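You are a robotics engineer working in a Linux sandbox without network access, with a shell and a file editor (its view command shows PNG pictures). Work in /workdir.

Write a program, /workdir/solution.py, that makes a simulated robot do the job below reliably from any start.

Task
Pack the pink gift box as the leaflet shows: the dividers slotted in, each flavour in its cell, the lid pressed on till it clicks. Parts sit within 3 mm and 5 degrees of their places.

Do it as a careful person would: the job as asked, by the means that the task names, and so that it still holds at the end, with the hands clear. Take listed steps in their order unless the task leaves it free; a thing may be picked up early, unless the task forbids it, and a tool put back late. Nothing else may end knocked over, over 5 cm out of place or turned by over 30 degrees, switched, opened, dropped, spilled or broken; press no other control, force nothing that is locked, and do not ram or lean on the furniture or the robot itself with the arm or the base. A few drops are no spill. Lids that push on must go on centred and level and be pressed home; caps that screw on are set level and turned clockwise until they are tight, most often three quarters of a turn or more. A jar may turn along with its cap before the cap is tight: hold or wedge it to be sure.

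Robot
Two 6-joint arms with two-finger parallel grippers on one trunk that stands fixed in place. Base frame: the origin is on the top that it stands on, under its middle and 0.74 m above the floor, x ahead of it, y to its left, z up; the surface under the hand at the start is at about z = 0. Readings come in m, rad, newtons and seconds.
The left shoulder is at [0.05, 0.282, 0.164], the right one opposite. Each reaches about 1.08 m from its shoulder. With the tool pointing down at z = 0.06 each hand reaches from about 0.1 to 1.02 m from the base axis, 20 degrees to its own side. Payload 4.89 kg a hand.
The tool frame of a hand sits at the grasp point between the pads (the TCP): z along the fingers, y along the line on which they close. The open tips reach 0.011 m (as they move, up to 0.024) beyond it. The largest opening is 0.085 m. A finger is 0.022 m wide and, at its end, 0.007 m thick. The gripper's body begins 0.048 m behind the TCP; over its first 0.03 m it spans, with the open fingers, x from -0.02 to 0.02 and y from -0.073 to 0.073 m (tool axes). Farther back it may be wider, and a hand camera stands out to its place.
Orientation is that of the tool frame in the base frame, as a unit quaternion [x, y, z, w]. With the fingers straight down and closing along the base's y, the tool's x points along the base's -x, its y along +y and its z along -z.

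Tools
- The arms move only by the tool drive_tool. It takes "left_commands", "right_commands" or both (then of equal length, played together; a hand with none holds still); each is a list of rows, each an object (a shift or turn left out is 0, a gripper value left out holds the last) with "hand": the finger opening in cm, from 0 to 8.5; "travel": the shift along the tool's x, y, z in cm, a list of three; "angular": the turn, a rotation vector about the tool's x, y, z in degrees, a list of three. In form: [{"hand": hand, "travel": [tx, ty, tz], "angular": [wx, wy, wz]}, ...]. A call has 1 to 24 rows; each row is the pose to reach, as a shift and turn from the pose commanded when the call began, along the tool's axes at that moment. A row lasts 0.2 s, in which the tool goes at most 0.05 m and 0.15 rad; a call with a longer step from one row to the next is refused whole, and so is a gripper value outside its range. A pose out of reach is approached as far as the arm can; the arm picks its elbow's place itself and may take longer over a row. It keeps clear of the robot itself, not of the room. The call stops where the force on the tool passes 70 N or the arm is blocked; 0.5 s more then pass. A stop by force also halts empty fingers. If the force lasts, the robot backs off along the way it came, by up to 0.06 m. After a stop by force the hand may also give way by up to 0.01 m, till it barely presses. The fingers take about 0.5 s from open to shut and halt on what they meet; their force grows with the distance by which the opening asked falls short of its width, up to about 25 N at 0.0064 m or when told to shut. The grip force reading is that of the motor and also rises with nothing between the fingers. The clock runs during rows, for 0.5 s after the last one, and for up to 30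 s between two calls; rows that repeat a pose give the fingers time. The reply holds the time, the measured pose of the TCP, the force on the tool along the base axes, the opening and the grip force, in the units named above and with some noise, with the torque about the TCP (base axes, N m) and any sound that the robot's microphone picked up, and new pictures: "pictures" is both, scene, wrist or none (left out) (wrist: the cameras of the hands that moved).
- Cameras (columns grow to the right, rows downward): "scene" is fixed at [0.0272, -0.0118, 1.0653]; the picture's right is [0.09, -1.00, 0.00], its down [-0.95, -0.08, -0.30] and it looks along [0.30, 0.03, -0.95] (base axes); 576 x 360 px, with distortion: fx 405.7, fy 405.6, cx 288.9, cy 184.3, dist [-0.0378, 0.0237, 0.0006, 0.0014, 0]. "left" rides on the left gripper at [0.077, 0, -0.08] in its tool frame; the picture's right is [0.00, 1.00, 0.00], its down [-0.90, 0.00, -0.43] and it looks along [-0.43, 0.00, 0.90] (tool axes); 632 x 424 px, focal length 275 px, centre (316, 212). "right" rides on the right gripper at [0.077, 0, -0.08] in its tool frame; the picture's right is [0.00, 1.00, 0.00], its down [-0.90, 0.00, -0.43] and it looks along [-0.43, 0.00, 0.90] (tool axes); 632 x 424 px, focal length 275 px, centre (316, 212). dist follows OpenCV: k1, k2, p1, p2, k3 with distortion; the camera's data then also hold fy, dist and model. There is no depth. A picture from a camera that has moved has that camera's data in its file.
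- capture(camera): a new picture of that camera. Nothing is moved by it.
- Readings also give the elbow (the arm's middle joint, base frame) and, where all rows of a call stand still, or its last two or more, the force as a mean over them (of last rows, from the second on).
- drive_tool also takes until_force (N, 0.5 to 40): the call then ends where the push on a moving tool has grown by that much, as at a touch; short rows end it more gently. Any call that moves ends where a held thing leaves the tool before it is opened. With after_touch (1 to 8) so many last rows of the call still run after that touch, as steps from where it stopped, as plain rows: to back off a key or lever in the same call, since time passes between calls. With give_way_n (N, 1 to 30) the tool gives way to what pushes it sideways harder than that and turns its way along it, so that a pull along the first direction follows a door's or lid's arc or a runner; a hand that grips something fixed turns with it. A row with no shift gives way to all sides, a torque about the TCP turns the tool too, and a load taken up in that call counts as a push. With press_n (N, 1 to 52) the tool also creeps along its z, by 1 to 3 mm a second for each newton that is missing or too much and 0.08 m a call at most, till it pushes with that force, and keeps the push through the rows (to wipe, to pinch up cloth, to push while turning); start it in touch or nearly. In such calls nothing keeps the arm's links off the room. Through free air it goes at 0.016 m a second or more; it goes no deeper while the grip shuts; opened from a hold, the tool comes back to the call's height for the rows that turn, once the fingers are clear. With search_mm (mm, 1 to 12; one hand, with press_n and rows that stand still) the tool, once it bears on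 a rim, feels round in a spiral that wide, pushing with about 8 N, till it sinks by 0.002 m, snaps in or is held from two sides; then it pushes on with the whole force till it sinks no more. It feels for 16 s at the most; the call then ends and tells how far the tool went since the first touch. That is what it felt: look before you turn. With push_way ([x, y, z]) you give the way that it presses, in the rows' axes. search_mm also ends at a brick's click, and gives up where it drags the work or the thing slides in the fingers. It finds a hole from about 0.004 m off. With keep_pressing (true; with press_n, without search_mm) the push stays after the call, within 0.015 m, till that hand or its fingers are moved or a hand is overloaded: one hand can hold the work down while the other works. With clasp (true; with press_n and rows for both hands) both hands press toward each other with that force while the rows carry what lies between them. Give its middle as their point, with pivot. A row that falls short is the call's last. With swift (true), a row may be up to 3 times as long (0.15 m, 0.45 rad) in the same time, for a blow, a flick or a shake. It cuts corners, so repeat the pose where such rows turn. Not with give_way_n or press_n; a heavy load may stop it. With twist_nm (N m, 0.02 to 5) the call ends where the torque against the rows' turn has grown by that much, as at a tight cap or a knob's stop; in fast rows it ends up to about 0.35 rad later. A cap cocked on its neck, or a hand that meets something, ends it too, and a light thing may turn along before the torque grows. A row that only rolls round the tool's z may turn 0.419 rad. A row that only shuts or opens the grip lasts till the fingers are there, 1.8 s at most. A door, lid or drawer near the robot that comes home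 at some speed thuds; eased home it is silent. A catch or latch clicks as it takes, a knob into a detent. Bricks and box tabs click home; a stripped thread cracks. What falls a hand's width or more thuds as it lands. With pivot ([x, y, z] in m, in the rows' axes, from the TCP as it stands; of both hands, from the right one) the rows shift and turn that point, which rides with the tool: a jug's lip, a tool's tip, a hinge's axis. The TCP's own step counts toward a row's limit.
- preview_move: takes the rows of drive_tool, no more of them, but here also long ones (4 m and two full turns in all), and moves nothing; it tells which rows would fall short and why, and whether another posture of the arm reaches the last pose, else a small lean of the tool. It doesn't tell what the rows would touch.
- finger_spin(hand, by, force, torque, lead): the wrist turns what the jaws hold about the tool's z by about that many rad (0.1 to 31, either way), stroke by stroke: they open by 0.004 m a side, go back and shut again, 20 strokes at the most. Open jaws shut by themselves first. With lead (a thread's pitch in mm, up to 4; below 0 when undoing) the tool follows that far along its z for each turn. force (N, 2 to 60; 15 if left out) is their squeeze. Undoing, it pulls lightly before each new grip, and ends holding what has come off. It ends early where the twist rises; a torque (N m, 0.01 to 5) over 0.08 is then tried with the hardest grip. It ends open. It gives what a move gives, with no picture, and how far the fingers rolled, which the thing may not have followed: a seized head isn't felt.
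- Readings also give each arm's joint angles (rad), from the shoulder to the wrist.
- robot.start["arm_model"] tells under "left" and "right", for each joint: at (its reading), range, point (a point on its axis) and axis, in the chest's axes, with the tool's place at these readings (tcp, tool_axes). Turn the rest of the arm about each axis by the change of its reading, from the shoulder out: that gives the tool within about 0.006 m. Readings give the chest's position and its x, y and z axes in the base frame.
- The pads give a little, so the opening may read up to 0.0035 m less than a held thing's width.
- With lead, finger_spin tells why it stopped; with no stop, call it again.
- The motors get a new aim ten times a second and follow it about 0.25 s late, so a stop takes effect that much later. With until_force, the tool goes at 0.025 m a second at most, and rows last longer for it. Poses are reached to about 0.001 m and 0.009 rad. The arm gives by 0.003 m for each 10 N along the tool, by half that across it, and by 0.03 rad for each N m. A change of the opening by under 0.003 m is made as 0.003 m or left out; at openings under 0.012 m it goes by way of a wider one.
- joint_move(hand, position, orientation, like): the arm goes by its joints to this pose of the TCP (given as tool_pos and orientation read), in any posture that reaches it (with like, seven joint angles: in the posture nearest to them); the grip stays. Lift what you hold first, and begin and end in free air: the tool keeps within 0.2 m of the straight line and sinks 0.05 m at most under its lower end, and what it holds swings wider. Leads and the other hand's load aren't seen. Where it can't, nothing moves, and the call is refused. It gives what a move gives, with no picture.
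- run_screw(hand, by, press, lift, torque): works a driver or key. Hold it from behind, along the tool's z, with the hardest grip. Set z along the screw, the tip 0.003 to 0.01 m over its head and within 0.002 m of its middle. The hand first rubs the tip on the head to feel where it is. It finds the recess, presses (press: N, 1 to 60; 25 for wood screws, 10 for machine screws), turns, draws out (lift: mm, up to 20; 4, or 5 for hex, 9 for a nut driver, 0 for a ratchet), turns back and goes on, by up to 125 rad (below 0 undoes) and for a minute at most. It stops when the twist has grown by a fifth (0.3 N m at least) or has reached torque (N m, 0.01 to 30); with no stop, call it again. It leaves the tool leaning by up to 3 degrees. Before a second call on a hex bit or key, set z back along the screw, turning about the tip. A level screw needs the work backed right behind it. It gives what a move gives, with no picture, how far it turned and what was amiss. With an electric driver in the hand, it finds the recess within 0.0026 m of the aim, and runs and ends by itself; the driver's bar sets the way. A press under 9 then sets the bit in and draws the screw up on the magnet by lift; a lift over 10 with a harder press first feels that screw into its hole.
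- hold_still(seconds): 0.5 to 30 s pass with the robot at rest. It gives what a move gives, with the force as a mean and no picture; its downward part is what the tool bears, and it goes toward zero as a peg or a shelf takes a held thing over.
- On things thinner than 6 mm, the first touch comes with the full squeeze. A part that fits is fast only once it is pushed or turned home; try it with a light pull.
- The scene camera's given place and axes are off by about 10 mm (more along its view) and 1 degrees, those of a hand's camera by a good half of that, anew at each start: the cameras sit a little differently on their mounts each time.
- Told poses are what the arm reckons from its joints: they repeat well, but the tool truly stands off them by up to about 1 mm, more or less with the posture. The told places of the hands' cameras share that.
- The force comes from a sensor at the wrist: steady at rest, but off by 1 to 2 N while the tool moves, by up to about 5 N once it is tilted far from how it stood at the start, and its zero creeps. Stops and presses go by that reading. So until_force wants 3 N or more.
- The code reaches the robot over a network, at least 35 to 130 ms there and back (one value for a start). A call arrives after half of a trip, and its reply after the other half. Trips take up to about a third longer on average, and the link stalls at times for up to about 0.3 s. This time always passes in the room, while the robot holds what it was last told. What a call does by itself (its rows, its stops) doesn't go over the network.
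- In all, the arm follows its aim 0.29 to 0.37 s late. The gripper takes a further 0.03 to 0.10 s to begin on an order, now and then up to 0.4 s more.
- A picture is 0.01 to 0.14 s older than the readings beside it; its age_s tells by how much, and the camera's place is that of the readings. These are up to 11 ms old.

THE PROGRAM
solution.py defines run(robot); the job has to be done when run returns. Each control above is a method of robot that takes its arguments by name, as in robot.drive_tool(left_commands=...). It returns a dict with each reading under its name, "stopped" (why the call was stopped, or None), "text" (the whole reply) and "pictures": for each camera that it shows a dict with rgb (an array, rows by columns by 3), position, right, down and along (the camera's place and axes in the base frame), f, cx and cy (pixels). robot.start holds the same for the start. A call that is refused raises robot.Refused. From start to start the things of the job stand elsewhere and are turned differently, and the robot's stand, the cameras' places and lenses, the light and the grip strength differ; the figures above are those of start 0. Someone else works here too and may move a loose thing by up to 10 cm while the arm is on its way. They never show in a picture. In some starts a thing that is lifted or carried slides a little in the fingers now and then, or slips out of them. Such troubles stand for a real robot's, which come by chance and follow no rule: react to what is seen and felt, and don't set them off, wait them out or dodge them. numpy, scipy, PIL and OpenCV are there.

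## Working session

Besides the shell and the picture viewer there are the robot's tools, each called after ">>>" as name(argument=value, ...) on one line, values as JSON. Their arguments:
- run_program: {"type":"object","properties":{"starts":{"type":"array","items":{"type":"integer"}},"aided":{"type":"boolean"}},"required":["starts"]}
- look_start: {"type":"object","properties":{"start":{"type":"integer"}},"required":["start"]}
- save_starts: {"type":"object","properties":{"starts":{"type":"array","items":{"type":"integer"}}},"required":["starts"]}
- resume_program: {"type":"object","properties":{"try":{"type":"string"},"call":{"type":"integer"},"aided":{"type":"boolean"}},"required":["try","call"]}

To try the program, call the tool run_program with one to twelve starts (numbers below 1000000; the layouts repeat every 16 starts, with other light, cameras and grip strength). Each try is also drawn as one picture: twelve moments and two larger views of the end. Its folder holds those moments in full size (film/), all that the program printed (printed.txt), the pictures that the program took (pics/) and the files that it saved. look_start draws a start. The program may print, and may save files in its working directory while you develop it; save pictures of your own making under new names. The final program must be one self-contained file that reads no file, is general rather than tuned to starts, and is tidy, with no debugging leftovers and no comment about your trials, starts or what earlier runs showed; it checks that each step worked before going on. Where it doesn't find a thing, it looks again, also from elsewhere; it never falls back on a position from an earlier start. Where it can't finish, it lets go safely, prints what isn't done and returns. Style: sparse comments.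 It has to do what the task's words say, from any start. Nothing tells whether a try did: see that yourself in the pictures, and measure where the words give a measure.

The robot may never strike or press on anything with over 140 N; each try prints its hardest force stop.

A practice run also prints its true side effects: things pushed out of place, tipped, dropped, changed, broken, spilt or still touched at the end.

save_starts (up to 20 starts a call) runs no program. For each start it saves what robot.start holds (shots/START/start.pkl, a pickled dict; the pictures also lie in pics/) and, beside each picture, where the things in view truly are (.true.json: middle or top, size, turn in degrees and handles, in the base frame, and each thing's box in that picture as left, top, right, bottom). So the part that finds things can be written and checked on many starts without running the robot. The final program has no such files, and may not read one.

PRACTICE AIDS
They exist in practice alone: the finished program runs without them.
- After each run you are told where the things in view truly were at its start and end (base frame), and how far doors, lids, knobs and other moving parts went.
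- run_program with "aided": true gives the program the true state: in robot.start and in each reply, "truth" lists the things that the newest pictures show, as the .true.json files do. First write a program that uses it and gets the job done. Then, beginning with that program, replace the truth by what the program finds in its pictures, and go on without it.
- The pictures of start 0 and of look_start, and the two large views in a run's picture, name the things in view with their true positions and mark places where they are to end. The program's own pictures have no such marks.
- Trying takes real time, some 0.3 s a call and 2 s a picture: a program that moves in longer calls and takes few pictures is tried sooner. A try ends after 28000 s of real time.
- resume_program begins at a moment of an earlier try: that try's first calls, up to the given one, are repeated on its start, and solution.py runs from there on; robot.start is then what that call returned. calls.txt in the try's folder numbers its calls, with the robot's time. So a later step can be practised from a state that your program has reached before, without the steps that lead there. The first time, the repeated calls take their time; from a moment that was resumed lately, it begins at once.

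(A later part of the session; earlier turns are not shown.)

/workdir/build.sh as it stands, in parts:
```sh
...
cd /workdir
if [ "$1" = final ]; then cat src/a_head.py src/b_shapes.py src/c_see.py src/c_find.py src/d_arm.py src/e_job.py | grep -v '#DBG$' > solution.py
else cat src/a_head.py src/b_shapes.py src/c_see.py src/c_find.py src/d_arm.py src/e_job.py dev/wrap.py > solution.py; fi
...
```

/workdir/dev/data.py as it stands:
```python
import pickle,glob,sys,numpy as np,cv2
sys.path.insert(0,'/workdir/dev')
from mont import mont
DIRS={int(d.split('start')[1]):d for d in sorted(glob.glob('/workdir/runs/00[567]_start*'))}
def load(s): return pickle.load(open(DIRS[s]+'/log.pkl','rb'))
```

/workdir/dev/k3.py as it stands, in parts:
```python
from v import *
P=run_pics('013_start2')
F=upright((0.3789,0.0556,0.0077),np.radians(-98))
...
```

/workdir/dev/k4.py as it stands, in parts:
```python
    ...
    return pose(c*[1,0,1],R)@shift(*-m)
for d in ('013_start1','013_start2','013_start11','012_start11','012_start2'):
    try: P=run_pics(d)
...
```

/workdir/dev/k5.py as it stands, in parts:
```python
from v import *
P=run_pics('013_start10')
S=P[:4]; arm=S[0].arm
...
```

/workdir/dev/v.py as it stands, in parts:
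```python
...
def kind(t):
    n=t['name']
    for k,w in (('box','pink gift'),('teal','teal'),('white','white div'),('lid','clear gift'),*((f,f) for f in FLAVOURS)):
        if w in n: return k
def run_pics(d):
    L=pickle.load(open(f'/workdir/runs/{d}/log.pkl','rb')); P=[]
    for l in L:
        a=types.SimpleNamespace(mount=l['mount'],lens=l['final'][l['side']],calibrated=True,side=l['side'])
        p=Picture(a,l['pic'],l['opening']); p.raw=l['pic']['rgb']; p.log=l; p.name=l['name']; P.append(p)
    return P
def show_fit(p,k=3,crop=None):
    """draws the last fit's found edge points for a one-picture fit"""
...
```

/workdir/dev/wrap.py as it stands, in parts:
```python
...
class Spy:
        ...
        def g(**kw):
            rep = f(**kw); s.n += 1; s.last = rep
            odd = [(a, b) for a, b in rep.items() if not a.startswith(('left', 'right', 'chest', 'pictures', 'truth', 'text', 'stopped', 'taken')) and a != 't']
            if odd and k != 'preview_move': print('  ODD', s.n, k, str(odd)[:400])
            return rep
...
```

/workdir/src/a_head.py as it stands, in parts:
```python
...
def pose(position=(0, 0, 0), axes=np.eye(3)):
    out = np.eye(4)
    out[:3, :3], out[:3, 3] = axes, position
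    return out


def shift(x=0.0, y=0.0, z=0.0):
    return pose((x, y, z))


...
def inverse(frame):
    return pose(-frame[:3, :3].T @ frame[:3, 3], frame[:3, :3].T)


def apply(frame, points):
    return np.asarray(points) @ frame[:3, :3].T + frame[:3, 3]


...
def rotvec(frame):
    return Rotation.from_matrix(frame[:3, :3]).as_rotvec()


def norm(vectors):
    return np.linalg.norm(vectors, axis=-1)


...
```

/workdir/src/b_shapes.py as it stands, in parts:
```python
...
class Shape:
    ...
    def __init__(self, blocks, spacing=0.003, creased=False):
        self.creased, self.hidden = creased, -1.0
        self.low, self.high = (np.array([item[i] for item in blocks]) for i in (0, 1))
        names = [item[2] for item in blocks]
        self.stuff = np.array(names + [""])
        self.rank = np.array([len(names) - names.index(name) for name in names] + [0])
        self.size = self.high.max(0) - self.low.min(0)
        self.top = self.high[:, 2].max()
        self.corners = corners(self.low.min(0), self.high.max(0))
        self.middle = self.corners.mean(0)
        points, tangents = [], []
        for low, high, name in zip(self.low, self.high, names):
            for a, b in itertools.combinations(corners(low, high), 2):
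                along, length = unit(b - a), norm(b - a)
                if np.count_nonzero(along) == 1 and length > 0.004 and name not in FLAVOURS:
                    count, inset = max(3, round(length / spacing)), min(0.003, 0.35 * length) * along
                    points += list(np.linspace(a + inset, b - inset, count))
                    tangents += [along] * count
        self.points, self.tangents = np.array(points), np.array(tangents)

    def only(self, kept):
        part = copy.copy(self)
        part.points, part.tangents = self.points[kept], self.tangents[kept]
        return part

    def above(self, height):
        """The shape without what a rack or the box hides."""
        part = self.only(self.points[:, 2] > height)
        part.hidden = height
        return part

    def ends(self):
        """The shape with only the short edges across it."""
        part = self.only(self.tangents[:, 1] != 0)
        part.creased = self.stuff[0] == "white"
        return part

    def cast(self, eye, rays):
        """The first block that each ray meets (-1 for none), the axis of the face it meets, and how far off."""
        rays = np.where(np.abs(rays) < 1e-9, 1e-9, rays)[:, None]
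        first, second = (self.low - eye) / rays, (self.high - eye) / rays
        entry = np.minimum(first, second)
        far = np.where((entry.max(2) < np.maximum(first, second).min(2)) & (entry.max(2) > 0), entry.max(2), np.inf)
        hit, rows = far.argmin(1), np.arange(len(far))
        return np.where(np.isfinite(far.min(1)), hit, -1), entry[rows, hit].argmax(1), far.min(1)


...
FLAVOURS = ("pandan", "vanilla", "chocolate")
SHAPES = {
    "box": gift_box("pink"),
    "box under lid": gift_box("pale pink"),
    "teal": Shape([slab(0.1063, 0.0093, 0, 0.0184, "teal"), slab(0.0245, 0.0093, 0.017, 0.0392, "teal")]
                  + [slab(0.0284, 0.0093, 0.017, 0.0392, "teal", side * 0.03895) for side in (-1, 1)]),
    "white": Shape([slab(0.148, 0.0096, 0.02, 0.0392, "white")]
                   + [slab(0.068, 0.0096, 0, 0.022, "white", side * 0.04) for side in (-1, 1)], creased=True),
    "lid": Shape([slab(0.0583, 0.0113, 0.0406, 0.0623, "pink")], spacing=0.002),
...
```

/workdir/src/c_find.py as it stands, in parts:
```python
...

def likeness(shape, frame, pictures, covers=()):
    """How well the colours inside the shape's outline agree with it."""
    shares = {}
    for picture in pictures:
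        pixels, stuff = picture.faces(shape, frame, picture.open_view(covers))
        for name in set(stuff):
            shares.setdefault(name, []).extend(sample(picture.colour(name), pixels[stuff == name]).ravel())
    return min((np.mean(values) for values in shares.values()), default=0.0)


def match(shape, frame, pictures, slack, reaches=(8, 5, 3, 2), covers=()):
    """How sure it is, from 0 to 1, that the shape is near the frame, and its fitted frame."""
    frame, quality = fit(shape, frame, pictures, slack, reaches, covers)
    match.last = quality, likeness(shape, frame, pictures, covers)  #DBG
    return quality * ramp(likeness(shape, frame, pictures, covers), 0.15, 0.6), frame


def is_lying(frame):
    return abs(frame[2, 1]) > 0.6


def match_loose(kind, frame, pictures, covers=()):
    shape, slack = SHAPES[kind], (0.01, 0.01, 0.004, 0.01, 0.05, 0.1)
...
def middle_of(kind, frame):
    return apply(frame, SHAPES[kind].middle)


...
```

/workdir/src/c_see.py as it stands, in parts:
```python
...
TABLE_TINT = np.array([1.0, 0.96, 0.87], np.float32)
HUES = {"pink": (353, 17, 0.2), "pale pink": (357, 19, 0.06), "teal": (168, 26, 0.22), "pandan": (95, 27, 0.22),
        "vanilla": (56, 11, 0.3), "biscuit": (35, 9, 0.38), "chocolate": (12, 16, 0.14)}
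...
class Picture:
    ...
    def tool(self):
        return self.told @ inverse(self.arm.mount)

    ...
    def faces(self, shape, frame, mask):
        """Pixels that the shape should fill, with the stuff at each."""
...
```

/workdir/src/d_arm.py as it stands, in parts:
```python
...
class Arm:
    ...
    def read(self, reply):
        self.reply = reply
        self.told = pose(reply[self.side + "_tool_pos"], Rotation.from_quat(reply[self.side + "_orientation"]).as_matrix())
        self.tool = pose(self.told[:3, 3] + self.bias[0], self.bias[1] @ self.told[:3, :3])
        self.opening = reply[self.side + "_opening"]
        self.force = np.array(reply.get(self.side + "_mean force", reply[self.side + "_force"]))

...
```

View /tmp/a.png

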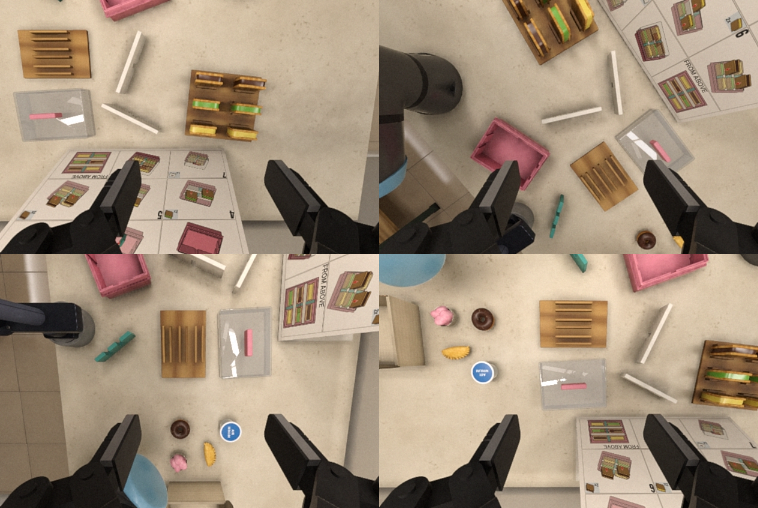

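```bash
cd /workdir; python - <<'E'
import re
s=open('src/c_find.py').read()
s=s.replace('''    """How well the colours inside the shape's outline agree with it."""''','''    """How well the colours inside the shape's outline agree with it; a lying cracker hides its filling."""''')
s=s.replace('''        for name in set(stuff):
            shares''','''        for name in set(stuff) - set(FLAVOURS * is_lying(frame)):
            shares''')
s=s.replace('''def is_lying(frame):
    return abs(frame[2, 1]) > 0.6


''','')
s=s.replace('''def likeness(''','''def is_lying(frame):
    return bool(abs(frame[2, 1]) > 0.6)


def likeness(''')
open('src/c_find.py','w').write(s)
E
cat > dev/k6.py <<'E'
from v import *
def centred(kind,hold):
    m=SHAPES[kind].middle; c=apply(hold,m); y=hold[:3,1]; want=Y*np.sign(y[1])
    R=Rotation.align_vectors([want],[y])[0].as_matrix()@hold[:3,:3]
    return pose(c*[1,0,1],R)@shift(*-m)
for d in ('013_start1','013_start2','013_start11'):
    P=run_pics(d)
    for i,p in enumerate(P[:70]):
        h=p.log['held']
        if p.name!='bring' or not h: continue
        k,hold=h; c=p.tool@centred(k,hold); sh=SHAPES[k]
        mid=middle_of(k,c)
        T=[t for t in p.log['truth'] if kind(t)==k]
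        if not T: continue
        t=min(T,key=lambda t:norm(t['centre']-mid)); tc=np.array(t['centre'])
        if k=='lid': tc=tc+[0,0,0.02]
        err=lambda f:((middle_of(k,f)-tc)@c[:3,:3]*1000)[[0,2]].round(1)
        out=f'{d[4:]} {i} {k[:4]} was{err(c)}'
        for name,s,sl in (('E',sh.ends(),(0.001,0,0.004,0,0.015,0)),('F',sh,(0.002,0.001,0.004,0,0.015,0.01))):
            fs=[match(s,shift(z=-z)@c,[p],sl,(8,4,2)) for z in (0,0.005,0.01)]
            out+=f' | {name} '+' '.join('%.2f%s'%(q,err(f)) for q,f in fs)
        print(re.sub(r' +',' ',out).replace('[ ','[').replace(' ]',']'))
E
sed -i '1a import re' dev/k6.py; cd dev; python k6.py
```

```text
start1 29 teal was[-1.2 0.6] | E 1.00[-1.4 0.9] 0.50[-0.7 -2.9] 0.00[-1. -8.8] | F 0.98[-1.5 1.2] 0.99[-1.5 1.] 0.99[-1.4 0.8]
start1 30 teal was[-0.6 0.7] | E 1.00[-0.7 0.6] 0.50[-0.1 -2.8] 0.00[-0.6 -9.3] | F 0.98[-0.7 0.8] 0.97[-0.7 0.7] 0.99[-0.7 0.4]
start1 35 whit was[-0.3 -0.6] | E 0.83[-0.6 -1.] 0.50[0.1 -4.5] 0.50[0.6 -7.7] | F 0.83[-1.1 1.5] 0.79[-0.9 0.2] 0.68[-0.6 -1.4]
start1 36 whit was[-0.4 -0.7] | E 1.00[-0.5 -0.4] 1.00[0.1 -3.2] 0.50[0.7 -6.7] | F 0.97[-0.9 1.5] 0.93[-0.7 0.2] 0.85[-0.4 -1.1]
start1 37 whit was[-1. -1.2] | E 0.89[-1. -1.5] 0.98[-0.4 -4.4] 0.97[0.2 -7.2] | F 0.81[-1.4 0.9] 0.83[-1.2 -0.] 0.82[-1. -1.3]
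start1 38 whit was[0.1 -4.3] | E 0.96[0.1 -3.7] 0.99[0.7 -7.1] 0.95[1.3 -9.9] | F 0.98[-0.8 0.4] 0.96[-0.6 -0.7] 0.86[-0.2 -2.9]
start1 43 whit was[-0.2 0.4] | E 0.72[-0.5 -0.2] 0.50[0.1 -3.6] 0.50[0.7 -6.8] | F 0.96[-1.1 2.5] 0.95[-1. 1.6] 0.92[-0.8 0.3]
start1 44 whit was[-0.6 -1.] | E 0.67[-0.7 -1.] 0.50[-0.1 -4.3] 0.50[0.5 -7.5] | F 0.91[-1.2 1.7] 0.94[-1.1 1.] 0.93[-0.9 0.]
start1 49 pand was[-0.8 -0.2] | E 0.50[-0.7 -0.5] 0.67[-0.2 -1.] 0.79[0.2 -1.5] | F 0.85[0.8 -1.7] 0.85[0.9 -1.8] 0.86[1. -2.]
start1 50 pand was[0.1 -2.2] | E 0.93[0.5 -2.6] 0.99[0.6 -2.9] 0.99[0.9 -3.3] | F 0.84[0.8 -2.9] 0.84[0.9 -3.1] 0.85[0.9 -3.1]
start1 55 pand was[-1.1 -0.5] | E 0.54[-0.9 -1.5] 0.75[-0.3 -2.] 0.93[0. -2.4] | F 0.85[0.3 -2.4] 0.85[0.4 -2.5] 0.86[0.5 -2.7]
start1 56 pand was[0.3 -2.3] | E 0.99[0.7 -2.5] 1.00[0.9 -2.7] 1.00[1.1 -2.9] | F 0.86[0.8 -2.5] 0.86[0.9 -2.6] 0.86[0.9 -2.7]
start1 61 vani was[0. -1.2] | E 0.49[0.4 -1.3] 0.56[0.6 -1.8] 0.50[0.9 -2.4] | F 0.76[1.1 -2.] 0.76[1.2 -2.3] 0.73[1.5 -6.4]
start1 62 vani was[0.2 -2.5] | E 0.58[0.2 -2.2] 0.53[0.4 -2.7] 0.00[0.8 -9.] | F 0.78[0.6 -2.2] 0.78[0.7 -2.5] 0.72[0.9 -8.]
start1 67 vani was[-0.4 -1.3] | E 0.79[-0.1 -1.6] 0.82[0.1 -1.8] 0.80[0.2 -2.1] | F 0.82[0.4 -2.] 0.81[0.7 -2.3] 0.81[0.9 -2.6]
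start1 68 vani was[-0.4 -1.7] | E 0.79[-0.4 -1.7] 0.81[-0.3 -1.9] 0.76[-0.1 -2.1] | F 0.84[-0.5 -1.6] 0.83[-0.4 -1.6] 0.84[-0.3 -1.8]
start2 24 teal was[0.6 0.3] | E 0.50[0.6 0.6] 0.00[0.6 -4.7] 0.00[0.6 -9.7] | F 0.90[0.5 0.7] 0.90[1.1 0.3] 0.91[1.6 -0.2]
start2 25 teal was[-0.1 0.4] | E 0.50[-0.1 0.4] 0.00[-0.1 -4.6] 0.00[-0.1 -9.6] | F 0.89[-0.4 0.7] 0.89[0. 0.3] 0.90[0.7 -0.2]
start2 34 whit was[-0.1 0.5] | E 1.00[-0.2 0.4] 1.00[0.4 -3.1] 1.00[0.9 -6.5] | F 1.00[-0.2 0.8] 0.99[-0.1 -0.3] 0.93[0.3 -2.4]
start2 35 whit was[-0.2 0.2] | E 1.00[-0.2 0.3] 1.00[0.3 -3.2] 1.00[0.9 -6.7] | F 1.00[-0.4 1.] 0.99[-0.2 0.1] 1.00[-0. -1.3]
start2 42 whit was[-0.1 1.] | E 1.00[0. 0.8] 1.00[0.6 -2.7] 1.00[1.1 -6.2] | F 1.00[-0.1 1.3] 1.00[0.1 0.4] 0.96[0.4 -1.5]
start2 43 whit was[0.5 0.] | E 1.00[0.5 0.1] 1.00[1. -3.5] 1.00[1.6 -7.1] | F 1.00[0.3 1.4] 1.00[0.4 0.6] 1.00[0.6 -1.]
start2 48 pand was[-10.1 -0.4] | E 0.00[-10.1 -0.4] 0.12[-10.1 -5.3] 0.00[-10.2 -10.3] | F 0.37[-8.2 -2.6] 0.40[-8.8 -6.] 0.40[-9. -8.5]
start2 49 pand was[-10.2 -0.6] | E 0.00[-10.2 -0.6] 0.08[-10.2 -5.6] 0.00[-10.3 -10.6] | F 0.39[-9.9 -4.1] 0.42[-9.3 -6.5] 0.42[-9. -7.4]
start11 18 teal was[1.2 -0.] | E 0.00[0.8 -0.8] 1.00[0.6 -6.4] 1.00[1.1 -10.] | F 0.61[0.4 -0.1] 0.53[1.1 -3.4] 0.46[1.8 -6.6]
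start11 19 teal was[0.6 -6.4] | E 1.00[0.4 -6.9] 1.00[0.9 -10.6] 0.00[0.5 -16.4] | F 0.50[1. -3.6] 0.44[1.8 -6.9] 0.45[1.2 -12.1]
start11 24 whit was[-1.6 0.3] | E 1.00[-2. -0.7] 1.00[-1.4 -3.8] 1.00[-0.8 -6.9] | F 0.64[-2.6 2.5] 0.60[-2.1 -0.9] 0.57[-1.8 -2.6]
start11 25 whit was[-1.4 -0.5] | E 1.00[-1.4 -0.5] 1.00[-0.8 -3.5] 1.00[-0.2 -6.6] | F 0.67[-1.7 1.3] 0.61[-1.4 -0.7] 0.55[-1.3 -1.6]
start11 30 whit was[0.6 1.] | E 1.00[0.5 0.3] 1.00[1.1 -2.9] 1.00[1.7 -6.] | F 0.79[-0.2 4.5] 0.80[-0. 3.8] 0.79[0.2 2.4]
start11 31 whit was[1.6 -0.3] | E 1.00[1.6 -0.4] 1.00[2.2 -3.7] 1.00[2.7 -6.9] | F 0.76[0.9 3.7] 0.76[1.1 1.9] 0.67[1.5 -0.6]
start11 36 pand was[-2.2 -0.2] | E 0.40[-2.2 -0.9] 0.40[-1.8 -1.3] 0.58[-1.3 -1.8] | F 0.81[-1.1 -1.7] 0.81[-1.1 -1.9] 0.82[-1. -2.1]
start11 37 pand was[-2.1 -0.2] | E 0.40[-2.1 -1.] 0.40[-1.7 -1.4] 0.66[-1.2 -1.8] | F 0.80[-0.6 -2.2] 0.80[-0.4 -2.5] 0.80[-0.2 -2.7]
start11 42 pand was[-1.9 -1.5] | E 0.37[-1.8 -1.8] 0.41[-1.3 -2.3] 0.66[-0.8 -2.9] | F 0.83[-1. -2.5] 0.84[-0.9 -2.7] 0.86[-0.7 -3.]
start11 43 pand was[-1.4 -2.7] | E 1.00[-0.8 -2.9] 0.99[-0.6 -3.3] 0.91[-0.4 -3.7] | F 0.85[-1. -2.8] 0.84[-0.8 -3.] 0.84[-0.8 -3.2]
start11 48 vani was[-1.3 -0.3] | E 0.59[-1.3 -1.] 0.70[-0.9 -1.4] 0.67[-0.6 -1.8] | F 0.84[-1.1 -1.2] 0.84[-0.9 -1.3] 0.85[-0.8 -1.6]
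start11 49 vani was[-1.6 -1.5] | E 0.70[-1.4 -1.5] 0.70[-1.2 -1.8] 0.65[-1. -2.2] | F 0.83[-1.9 -1.2] 0.84[-1.8 -1.5] 0.85[-1.6 -1.6]
start11 54 vani was[-2. 0.5] | E 0.54[-2. -0.5] 0.61[-1.7 -1.] 0.67[-1.3 -1.2] | F 0.75[-1.6 -0.8] 0.76[-1.4 -1.1] 0.76[-1.2 -1.4]
start11 55 vani was[-0.7 -1.4] | E 0.65[-0.6 -1.3] 0.61[-0.5 -1.4] 0.00[-0.3 -10.1] | F 0.77[-0.9 -1.] 0.78[-0.8 -1.1] 0.78[-0.7 -1.3]
start11 60 choc was[-1.8 6.] | E 0.59[-2.1 4.6] 0.42[-1.8 -1.] 0.66[-1.2 -1.6] | F 0.83[-0.9 -1.9] 0.85[-0.7 -2.2] 0.86[-0.5 -2.5]
start11 61 choc was[-2.2 4.9] | E 0.60[-2.4 4.1] 0.81[-1.6 0.2] 0.79[-1.3 -0.3] | F 0.72[-1.5 0.3] 0.82[-1.4 -1.1] 0.83[-1.4 -2.3]
start11 66 choc was[-1.6 -1.7] | E 0.40[-1.5 -1.4] 0.51[-1.1 -1.8] 0.75[-0.7 -2.3] | F 0.65[-1. -2.] 0.64[-0.4 -2.5] 0.60[-0.4 -5.1]
start11 67 choc was[-0.9 -2.5] | E 0.80[-0.6 -2.3] 0.87[-0.3 -2.7] 0.88[-0. -3.2] | F 0.67[-1.7 -1.7] 0.67[-1.6 -2.] 0.66[-1.4 -2.5]
```

```bash
cd /workdir/dev; cat > k7.py <<'E'
from v import *
ims=[]
for d,i in (('013_start11',18),('013_start2',24),('013_start1',29),('013_start11',30)):
    p=run_pics(d)[i]; k,hold=p.log['held']
    print(match(SHAPES[k],p.tool@hold,[p],(0.001,0.001,0.0001,0,0.0001,0.01),(3,2))[0])
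    ims.append(show_fit(p,2)[60:780,520:760])
cv2.imwrite('/tmp/a.png',np.hstack(ims)[...,::-1])
E
python k7.py
```

```text
0.18534179
0.9073624
0.97116166
0.85685664
```

View /tmp/a.png

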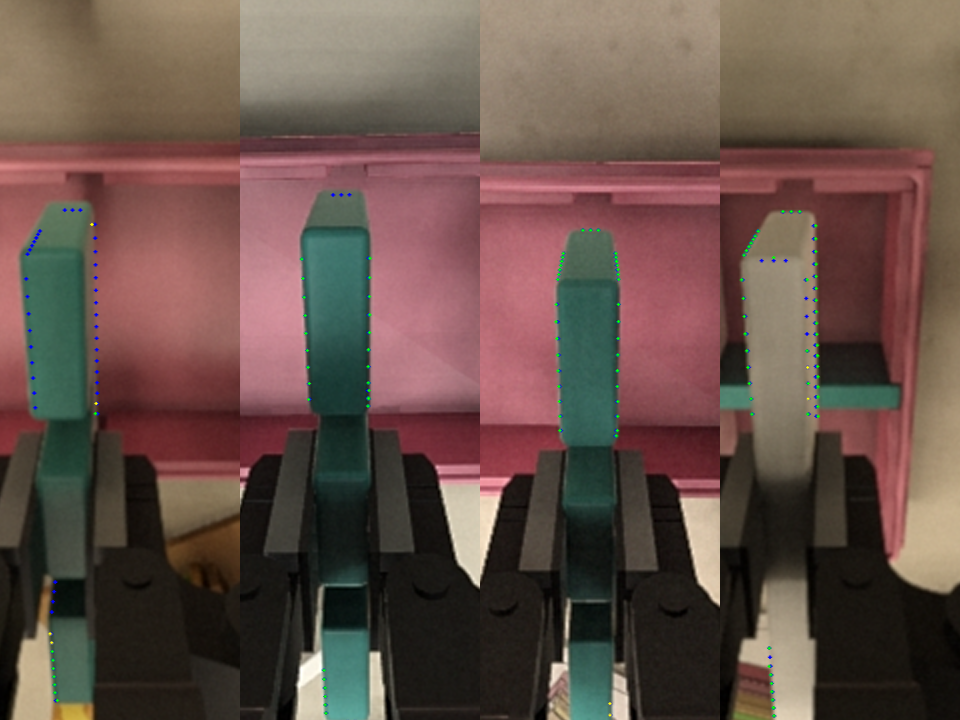

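```bash
cd /workdir/dev; cat > k8.py <<'E'
from v import *
for d,i,(u,v) in (('013_start11',18,(292,140)),('013_start2',24,(307,134)),('013_start1',29,(315,155))):
    p=run_pics(d)[i]; print(cv2.cvtColor(p.rgb,cv2.COLOR_RGB2HSV)[v-12:v+8:3,u].T)
E
python k8.py; sed -i 's/"teal": (168, 26, 0.22)/"teal": (163, 33, 0.13)/' ../src/c_see.py; sed -i 's/0.148, 0.0096/0.148, 0.0098/; s/0.068, 0.0096/0.068, 0.0098/' ../src/b_shapes.py
sed -i "s/for name,s,sl in (('E',sh.ends(),(0.001,0,0.004,0,0.015,0)),('F',sh,(0.002,0.001,0.004,0,0.015,0.01))):/for name,s,sl in (('F',sh,(0.001,0.001,0.004,0,0.015,0.01)),):/; s/k,hold=h; c=/k,hold=h\n        if k in FLAVOURS: continue\n        c=/" k6.py; python k6.py; cat d3.py | head -40
```

```text
[[351.3   55.15 154.25 152.91 152.43 153.97 153.12]
 [  0.35   0.07   0.24   0.26   0.26   0.26   0.28]
 [  0.78   0.66   0.7    0.69   0.67   0.68   0.66]]
[[348.47  27.14 133.07 132.72 137.22 137.61 138.45]
 [  0.33   0.11   0.14   0.15   0.17   0.16   0.18]
 [  0.83   0.67   0.65   0.64   0.64   0.64   0.62]]
[[351.67 123.52 146.51 147.5  146.67 146.36 148.71]
 [  0.37   0.12   0.24   0.25   0.24   0.26   0.27]
 [  0.76   0.58   0.61   0.58   0.57   0.57   0.56]]
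start1 29 teal was[-1.2 0.6] | F 0.98[-1.5 1.1] 0.98[-1.5 0.9] 0.98[-1.4 0.8]
start1 30 teal was[-0.6 0.7] | F 0.96[-0.7 0.8] 0.96[-0.7 0.6] 0.98[-0.7 0.4]
start1 35 whit was[-0.3 -0.6] | F 0.80[-0.6 0.2] 0.77[-0.4 -1.5] 0.70[-0.2 -3.]
start1 36 whit was[-0.4 -0.7] | F 0.97[-0.5 -0.] 0.95[-0.3 -1.3] 0.89[-0.1 -2.4]
start1 37 whit was[-1. -1.2] | F 0.81[-1. -0.8] 0.84[-0.8 -1.6] 0.83[-0.7 -2.6]
start1 38 whit was[0.1 -4.3] | F 0.98[-0.4 -1.4] 0.94[-0.2 -2.7] 0.82[0.1 -4.4]
start1 43 whit was[-0.2 0.4] | F 0.98[-0.6 1.1] 0.94[-0.6 0.] 0.91[-0.4 -1.4]
start1 44 whit was[-0.6 -1.] | F 0.90[-0.8 0.2] 0.95[-0.7 -0.6] 0.89[-0.6 -1.8]
start2 24 teal was[0.6 0.3] | F 0.89[0.5 0.7] 0.89[0.7 0.5] 0.88[0.8 0.3]
start2 25 teal was[-0.1 0.4] | F 0.95[-0.5 0.7] 0.86[-0.2 0.5] 0.86[0. 0.3]
start2 34 whit was[-0.1 0.5] | F 1.00[-0. -0.4] 1.00[0.1 -1.4] 1.00[0.3 -2.6]
start2 35 whit was[-0.2 0.2] | F 1.00[-0.1 -0.3] 1.00[-0. -1.2] 1.00[0.1 -2.3]
start2 42 whit was[-0.1 1.] | F 1.00[0.1 -0.] 1.00[0.3 -0.9] 1.00[0.4 -2.]
start2 43 whit was[0.5 0.] | F 1.00[0.5 0.] 1.00[0.6 -0.6] 1.00[0.8 -1.8]
start11 18 teal was[1.2 -0.] | F 0.69[0.7 -0.7] 0.53[1.1 -3.5] 0.46[1.6 -6.]
start11 19 teal was[0.6 -6.4] | F 0.50[0.9 -3.2] 0.38[0.5 -7.6] 0.35[0.9 -11.1]
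start11 24 whit was[-1.6 0.3] | F 0.66[-2.4 1.3] 0.61[-1.8 -2.1] 0.59[-1.5 -3.6]
start11 25 whit was[-1.4 -0.5] | F 0.70[-1.6 0.8] 0.62[-1.1 -2.] 0.60[-0.9 -3.4]
start11 30 whit was[0.6 1.] | F 0.77[0.1 3.1] 0.76[0.2 2.4] 0.78[0.4 1.2]
start11 31 whit was[1.6 -0.3] | F 0.74[1.2 2.4] 0.75[1.3 1.4] 0.65[1.7 -1.6]
from v import *
cal=pickle.load(open('cal.pkl','rb')); mid=np.array([0.3,0.])
for s in DIRS:
    arms,P,T=pics(s,cal); V=[p for p in P if p.name=='survey']; t0=time.time(); o=[]
    r=find_leaflet(V); t=[t for t in T if 'leaflet' in t['name']][0]; F=tframe(t)@shift(0,-0.0965,0)
    print(s,find_leaflet.last,r and (apply(inverse(F),r[0][:3,3])*1000,round(np.degrees(yaw_of(inverse(F)@r[0])),1),round(np.arccos(r[0][2,2]),2),round(r[1],2)),'%.1f'%(time.time()-t0))
    if len(sys.argv)>1: continue
    for k in SHAPES:
        tr=[t for t in T if kind(t)==k]; r=[]
        for sc,F in find(k,V,mid,0.55,lying=(k=='teal' and s in(1,17)))[:len(tr)+1]:
            d=[norm(middle_of(k,F)[:2]-t['centre'][:2]) for t in tr]; i=np.argmin(d)
            r.append(('%.2f*%d/%d'%(sc,d[i]*1000,F[2,3]*1000)) if d[i]<0.02 else '%.2f'%sc)
        o.append(k[:4]+' '+' '.join(r))
    print('  ',' | '.join(o),'%.1f'%(time.time()-t0))
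```

```bash
cd /workdir/dev; sed -i 's/"teal": (163, 33, 0.13)/"teal": (158, 33, 0.11)/' ../src/c_see.py; cat > k7.py <<'E'
from v import *
ims=[]
P=run_pics('013_start11'); print(P[0].arm.lens[:3,3]*1000,P[18].arm.lens[:3,3]*1000,np.degrees(rotvec(P[18].arm.lens)),P[18].arm.mount[:3,3]*1000)
for i in (18,25,31):
    p=P[i]; k,hold=p.log['held']
    for roll in (0,0.015):
        s,f=match(SHAPES[k],p.tool@hold,[p],(0.001,0.001,0.004,roll,0.015,0.01),(8,4,2)); g=inverse(p.tool@hold)@f
        print(i,roll,s,g[:3,3]*1000,np.degrees(rotvec(g)))
    ims.append(show_fit(p,4)[440:1040,1080:1380])
cv2.imwrite('/tmp/a.png',np.hstack(ims)[...,::-1])
E
python k7.py
```

```text
[-1.76 -4.27  2.85] [8.52 0.72 1.58] [-0.29  0.08  0.09] [ 76.1    0.15 -80.4 ]
18 0 0.6883538 [-0.62 -0.64  0.37] [ 0.   -0.12  0.43]
18 0.015 0.68542725 [-0.55 -0.56 -0.17] [ 0.28 -0.1   0.42]
25 0 0.67210704 [-0.36  0.43  1.49] [0.   0.21 0.27]
25 0.015 0.7202567 [-0.18  0.31  0.5 ] [-1.41  0.04  0.05]
31 0 0.7365412 [-0.35  0.1   2.3 ] [ 0.    0.25 -0.26]
31 0.015 0.8195647 [-0.68  0.07  4.52] [-1.12 -0.5  -0.54]
```

View /tmp/a.png

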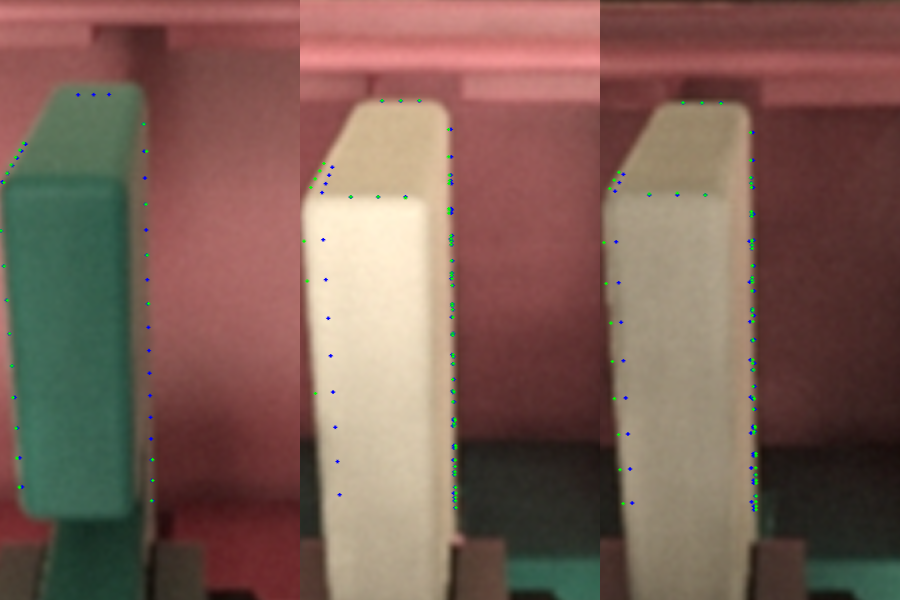

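```bash
cd /workdir; python - <<'E'
s=open('src/b_shapes.py').read()
a=s.index('    def ends(self):'); b=s.index('    def cast(')
s=s[:a]+'''    def outlined(self):
        """The shape without the creases between a divider's faces."""
        part = copy.copy(self)
        part.creased = self.stuff[0] == "biscuit"
        return part

'''+s[b:]
a=s.index('    def only(self'); b=s.index('    def outlined(')
s=s[:a]+'''    def above(self, height):
        """The shape without what a rack or the box hides."""
        part, kept = copy.copy(self), self.points[:, 2] > height
        part.points, part.tangents, part.hidden = self.points[kept], self.tangents[kept], height
        return part

'''+s[b:]
s=s.replace("max(3, round(length / spacing))","max(6, round(length / spacing))")
open('src/b_shapes.py','w').write(s)
E
cd dev; cat > k6.py <<'E'
from v import *
import re
def centred(kind,hold):
    m=SHAPES[kind].middle; c=apply(hold,m); y=hold[:3,1]; want=Y*np.sign(y[1])
    R=Rotation.align_vectors([want],[y])[0].as_matrix()@hold[:3,:3]
    return pose(c*[1,0,1],R)@shift(*-m)
for d in ('013_start1','013_start2','013_start11'):
    P=run_pics(d)
    for i,p in enumerate(P[:90]):
        h=p.log['held']
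        if p.name!='bring' or not h: continue
        k,hold=h
        if k in FLAVOURS and i%3: continue
        c=p.tool@centred(k,hold); sh=SHAPES[k].outlined()
        mid=middle_of(k,c)
        T=[t for t in p.log['truth'] if kind(t)==k]
        if not T: continue
        t=min(T,key=lambda t:norm(t['centre']-mid)); tc=np.array(t['centre'])
        if k=='lid': tc=tc+[0,0,0.02]
        err=lambda f:((middle_of(k,f)-tc)@c[:3,:3]*1000)[[0,2]].round(1)
        out=f'{d[4:]} {i} {k[:4]} was{err(c)}'
        fs=[match(sh,shift(z=-z)@c,[p],(0.0015,0.001,0.004,0,0.015,0.01),(8,4,2)) for z in (0,0.007)]
        g=inverse(c)@fs[0][1]
        out+=' '+' '.join('%.2f%s'%(q,err(f)) for q,f in fs)+' y %.2f pitch %.2f yaw %.2f'%(g[1,3]*1000,*np.degrees(rotvec(g))[1:])
        print(re.sub(r' +',' ',out).replace('[ ','[').replace(' ]',']'))
E
python k6.py
```

```text
start1 29 teal was[-1.2 0.6] 0.98[-1.5 1.2] 0.98[-1.5 0.9] y -0.59 pitch 0.14 yaw 0.03
start1 30 teal was[-0.6 0.7] 0.96[-0.7 0.8] 0.96[-0.7 0.5] y -0.59 pitch 0.19 yaw 0.02
start1 35 whit was[-0.3 -0.6] 0.85[-0.8 -0.1] 0.70[-0.3 -2.5] y -0.87 pitch 0.40 yaw -0.16
start1 36 whit was[-0.4 -0.7] 0.97[-0.6 0.1] 0.89[-0.2 -2.1] y -0.64 pitch 0.36 yaw 0.00
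start1 37 whit was[-1. -1.2] 0.84[-1. -0.8] 0.86[-0.8 -2.2] y -0.80 pitch 0.27 yaw -0.18
start1 38 whit was[0.1 -4.3] 1.00[-0.4 -1.4] 0.90[-0.1 -3.5] y -0.69 pitch 0.21 yaw -0.09
start1 43 whit was[-0.2 0.4] 0.94[-0.8 0.8] 0.96[-0.5 -0.8] y -0.54 pitch 0.32 yaw 0.06
start1 44 whit was[-0.6 -1.] 0.92[-0.9 0.1] 0.93[-0.7 -1.3] y -0.49 pitch 0.32 yaw 0.09
start1 85 lid was[-1. -0.9] 0.98[-1.2 -0.6] 0.98[-1.1 -0.9] y -0.53 pitch -0.05 yaw 0.09
start1 86 lid was[-0.4 -0.7] 0.96[-0.5 -0.5] 0.97[-0.3 -0.8] y -0.55 pitch 0.00 yaw 0.09
start2 24 teal was[0.6 0.3] 0.96[-0.2 1.] 0.97[-0.1 0.9] y 0.15 pitch -0.04 yaw 0.09
start2 25 teal was[-0.1 0.4] 0.95[-0.9 0.9] 0.95[-0.8 0.7] y 0.09 pitch 0.06 yaw -0.01
start2 34 whit was[-0.1 0.5] 1.00[-0. -0.5] 1.00[0.2 -1.9] y -0.03 pitch -0.06 yaw -0.02
start2 35 whit was[-0.2 0.2] 1.00[-0.2 -0.3] 1.00[0.1 -1.6] y -0.01 pitch -0.06 yaw -0.04
start2 42 whit was[-0.1 1.] 1.00[0.3 -0.1] 1.00[0.5 -1.8] y -0.22 pitch -0.12 yaw -0.12
start2 43 whit was[0.5 0.] 1.00[0.5 0.] 1.00[0.7 -1.1] y -0.11 pitch -0.06 yaw -0.08
start2 48 pand was[-10.1 -0.4] 0.27[-9.7 -0.4] 0.35[-9.6 -7.] y -0.41 pitch 0.07 yaw 0.49
start11 18 teal was[1.2 -0.] 0.81[-0.1 0.3] 0.41[0.5 -5.4] y 0.11 pitch 0.27 yaw 0.26
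start11 19 teal was[0.6 -6.4] 0.45[0.1 -4.6] 0.37[0.8 -9.2] y -0.96 pitch -0.01 yaw 0.07
start11 24 whit was[-1.6 0.3] 0.81[-2.3 1.1] 0.83[-2. -0.6] y 0.34 pitch 0.54 yaw 0.13
start11 25 whit was[-1.4 -0.5] 0.80[-1.6 1.] 0.79[-1.3 -1.] y 0.30 pitch 0.60 yaw 0.11
start11 30 whit was[0.6 1.] 0.96[0.1 3.2] 0.97[0.3 2.3] y 0.28 pitch 0.05 yaw -0.06
start11 31 whit was[1.6 -0.3] 0.91[1.2 2.3] 0.90[1.3 1.3] y 0.21 pitch 0.35 yaw -0.09
start11 36 pand was[-2.2 -0.2] 0.79[-1. -1.9] 0.79[-1. -2.] y -0.22 pitch -0.16 yaw -0.14
start11 42 pand was[-1.9 -1.5] 0.87[-0.5 -2.8] 0.88[-0.4 -3.] y -0.24 pitch -0.19 yaw -0.24
start11 48 vani was[-1.3 -0.3] 0.83[-1.1 -1.2] 0.84[-0.8 -1.4] y -0.25 pitch -0.23 yaw -0.14
start11 54 vani was[-2. 0.5] 0.74[-1.5 -0.9] 0.76[-1.3 -1.1] y -0.33 pitch -0.20 yaw -0.14
start11 60 choc was[-1.8 6.] 0.86[-0.9 -2.] 0.87[-0.7 -2.2] y -0.16 pitch -0.38 yaw 0.12
start11 66 choc was[-1.6 -1.7] 0.68[-0.6 -2.2] 0.67[-0.5 -2.4] y -0.08 pitch -0.40 yaw -0.08
```

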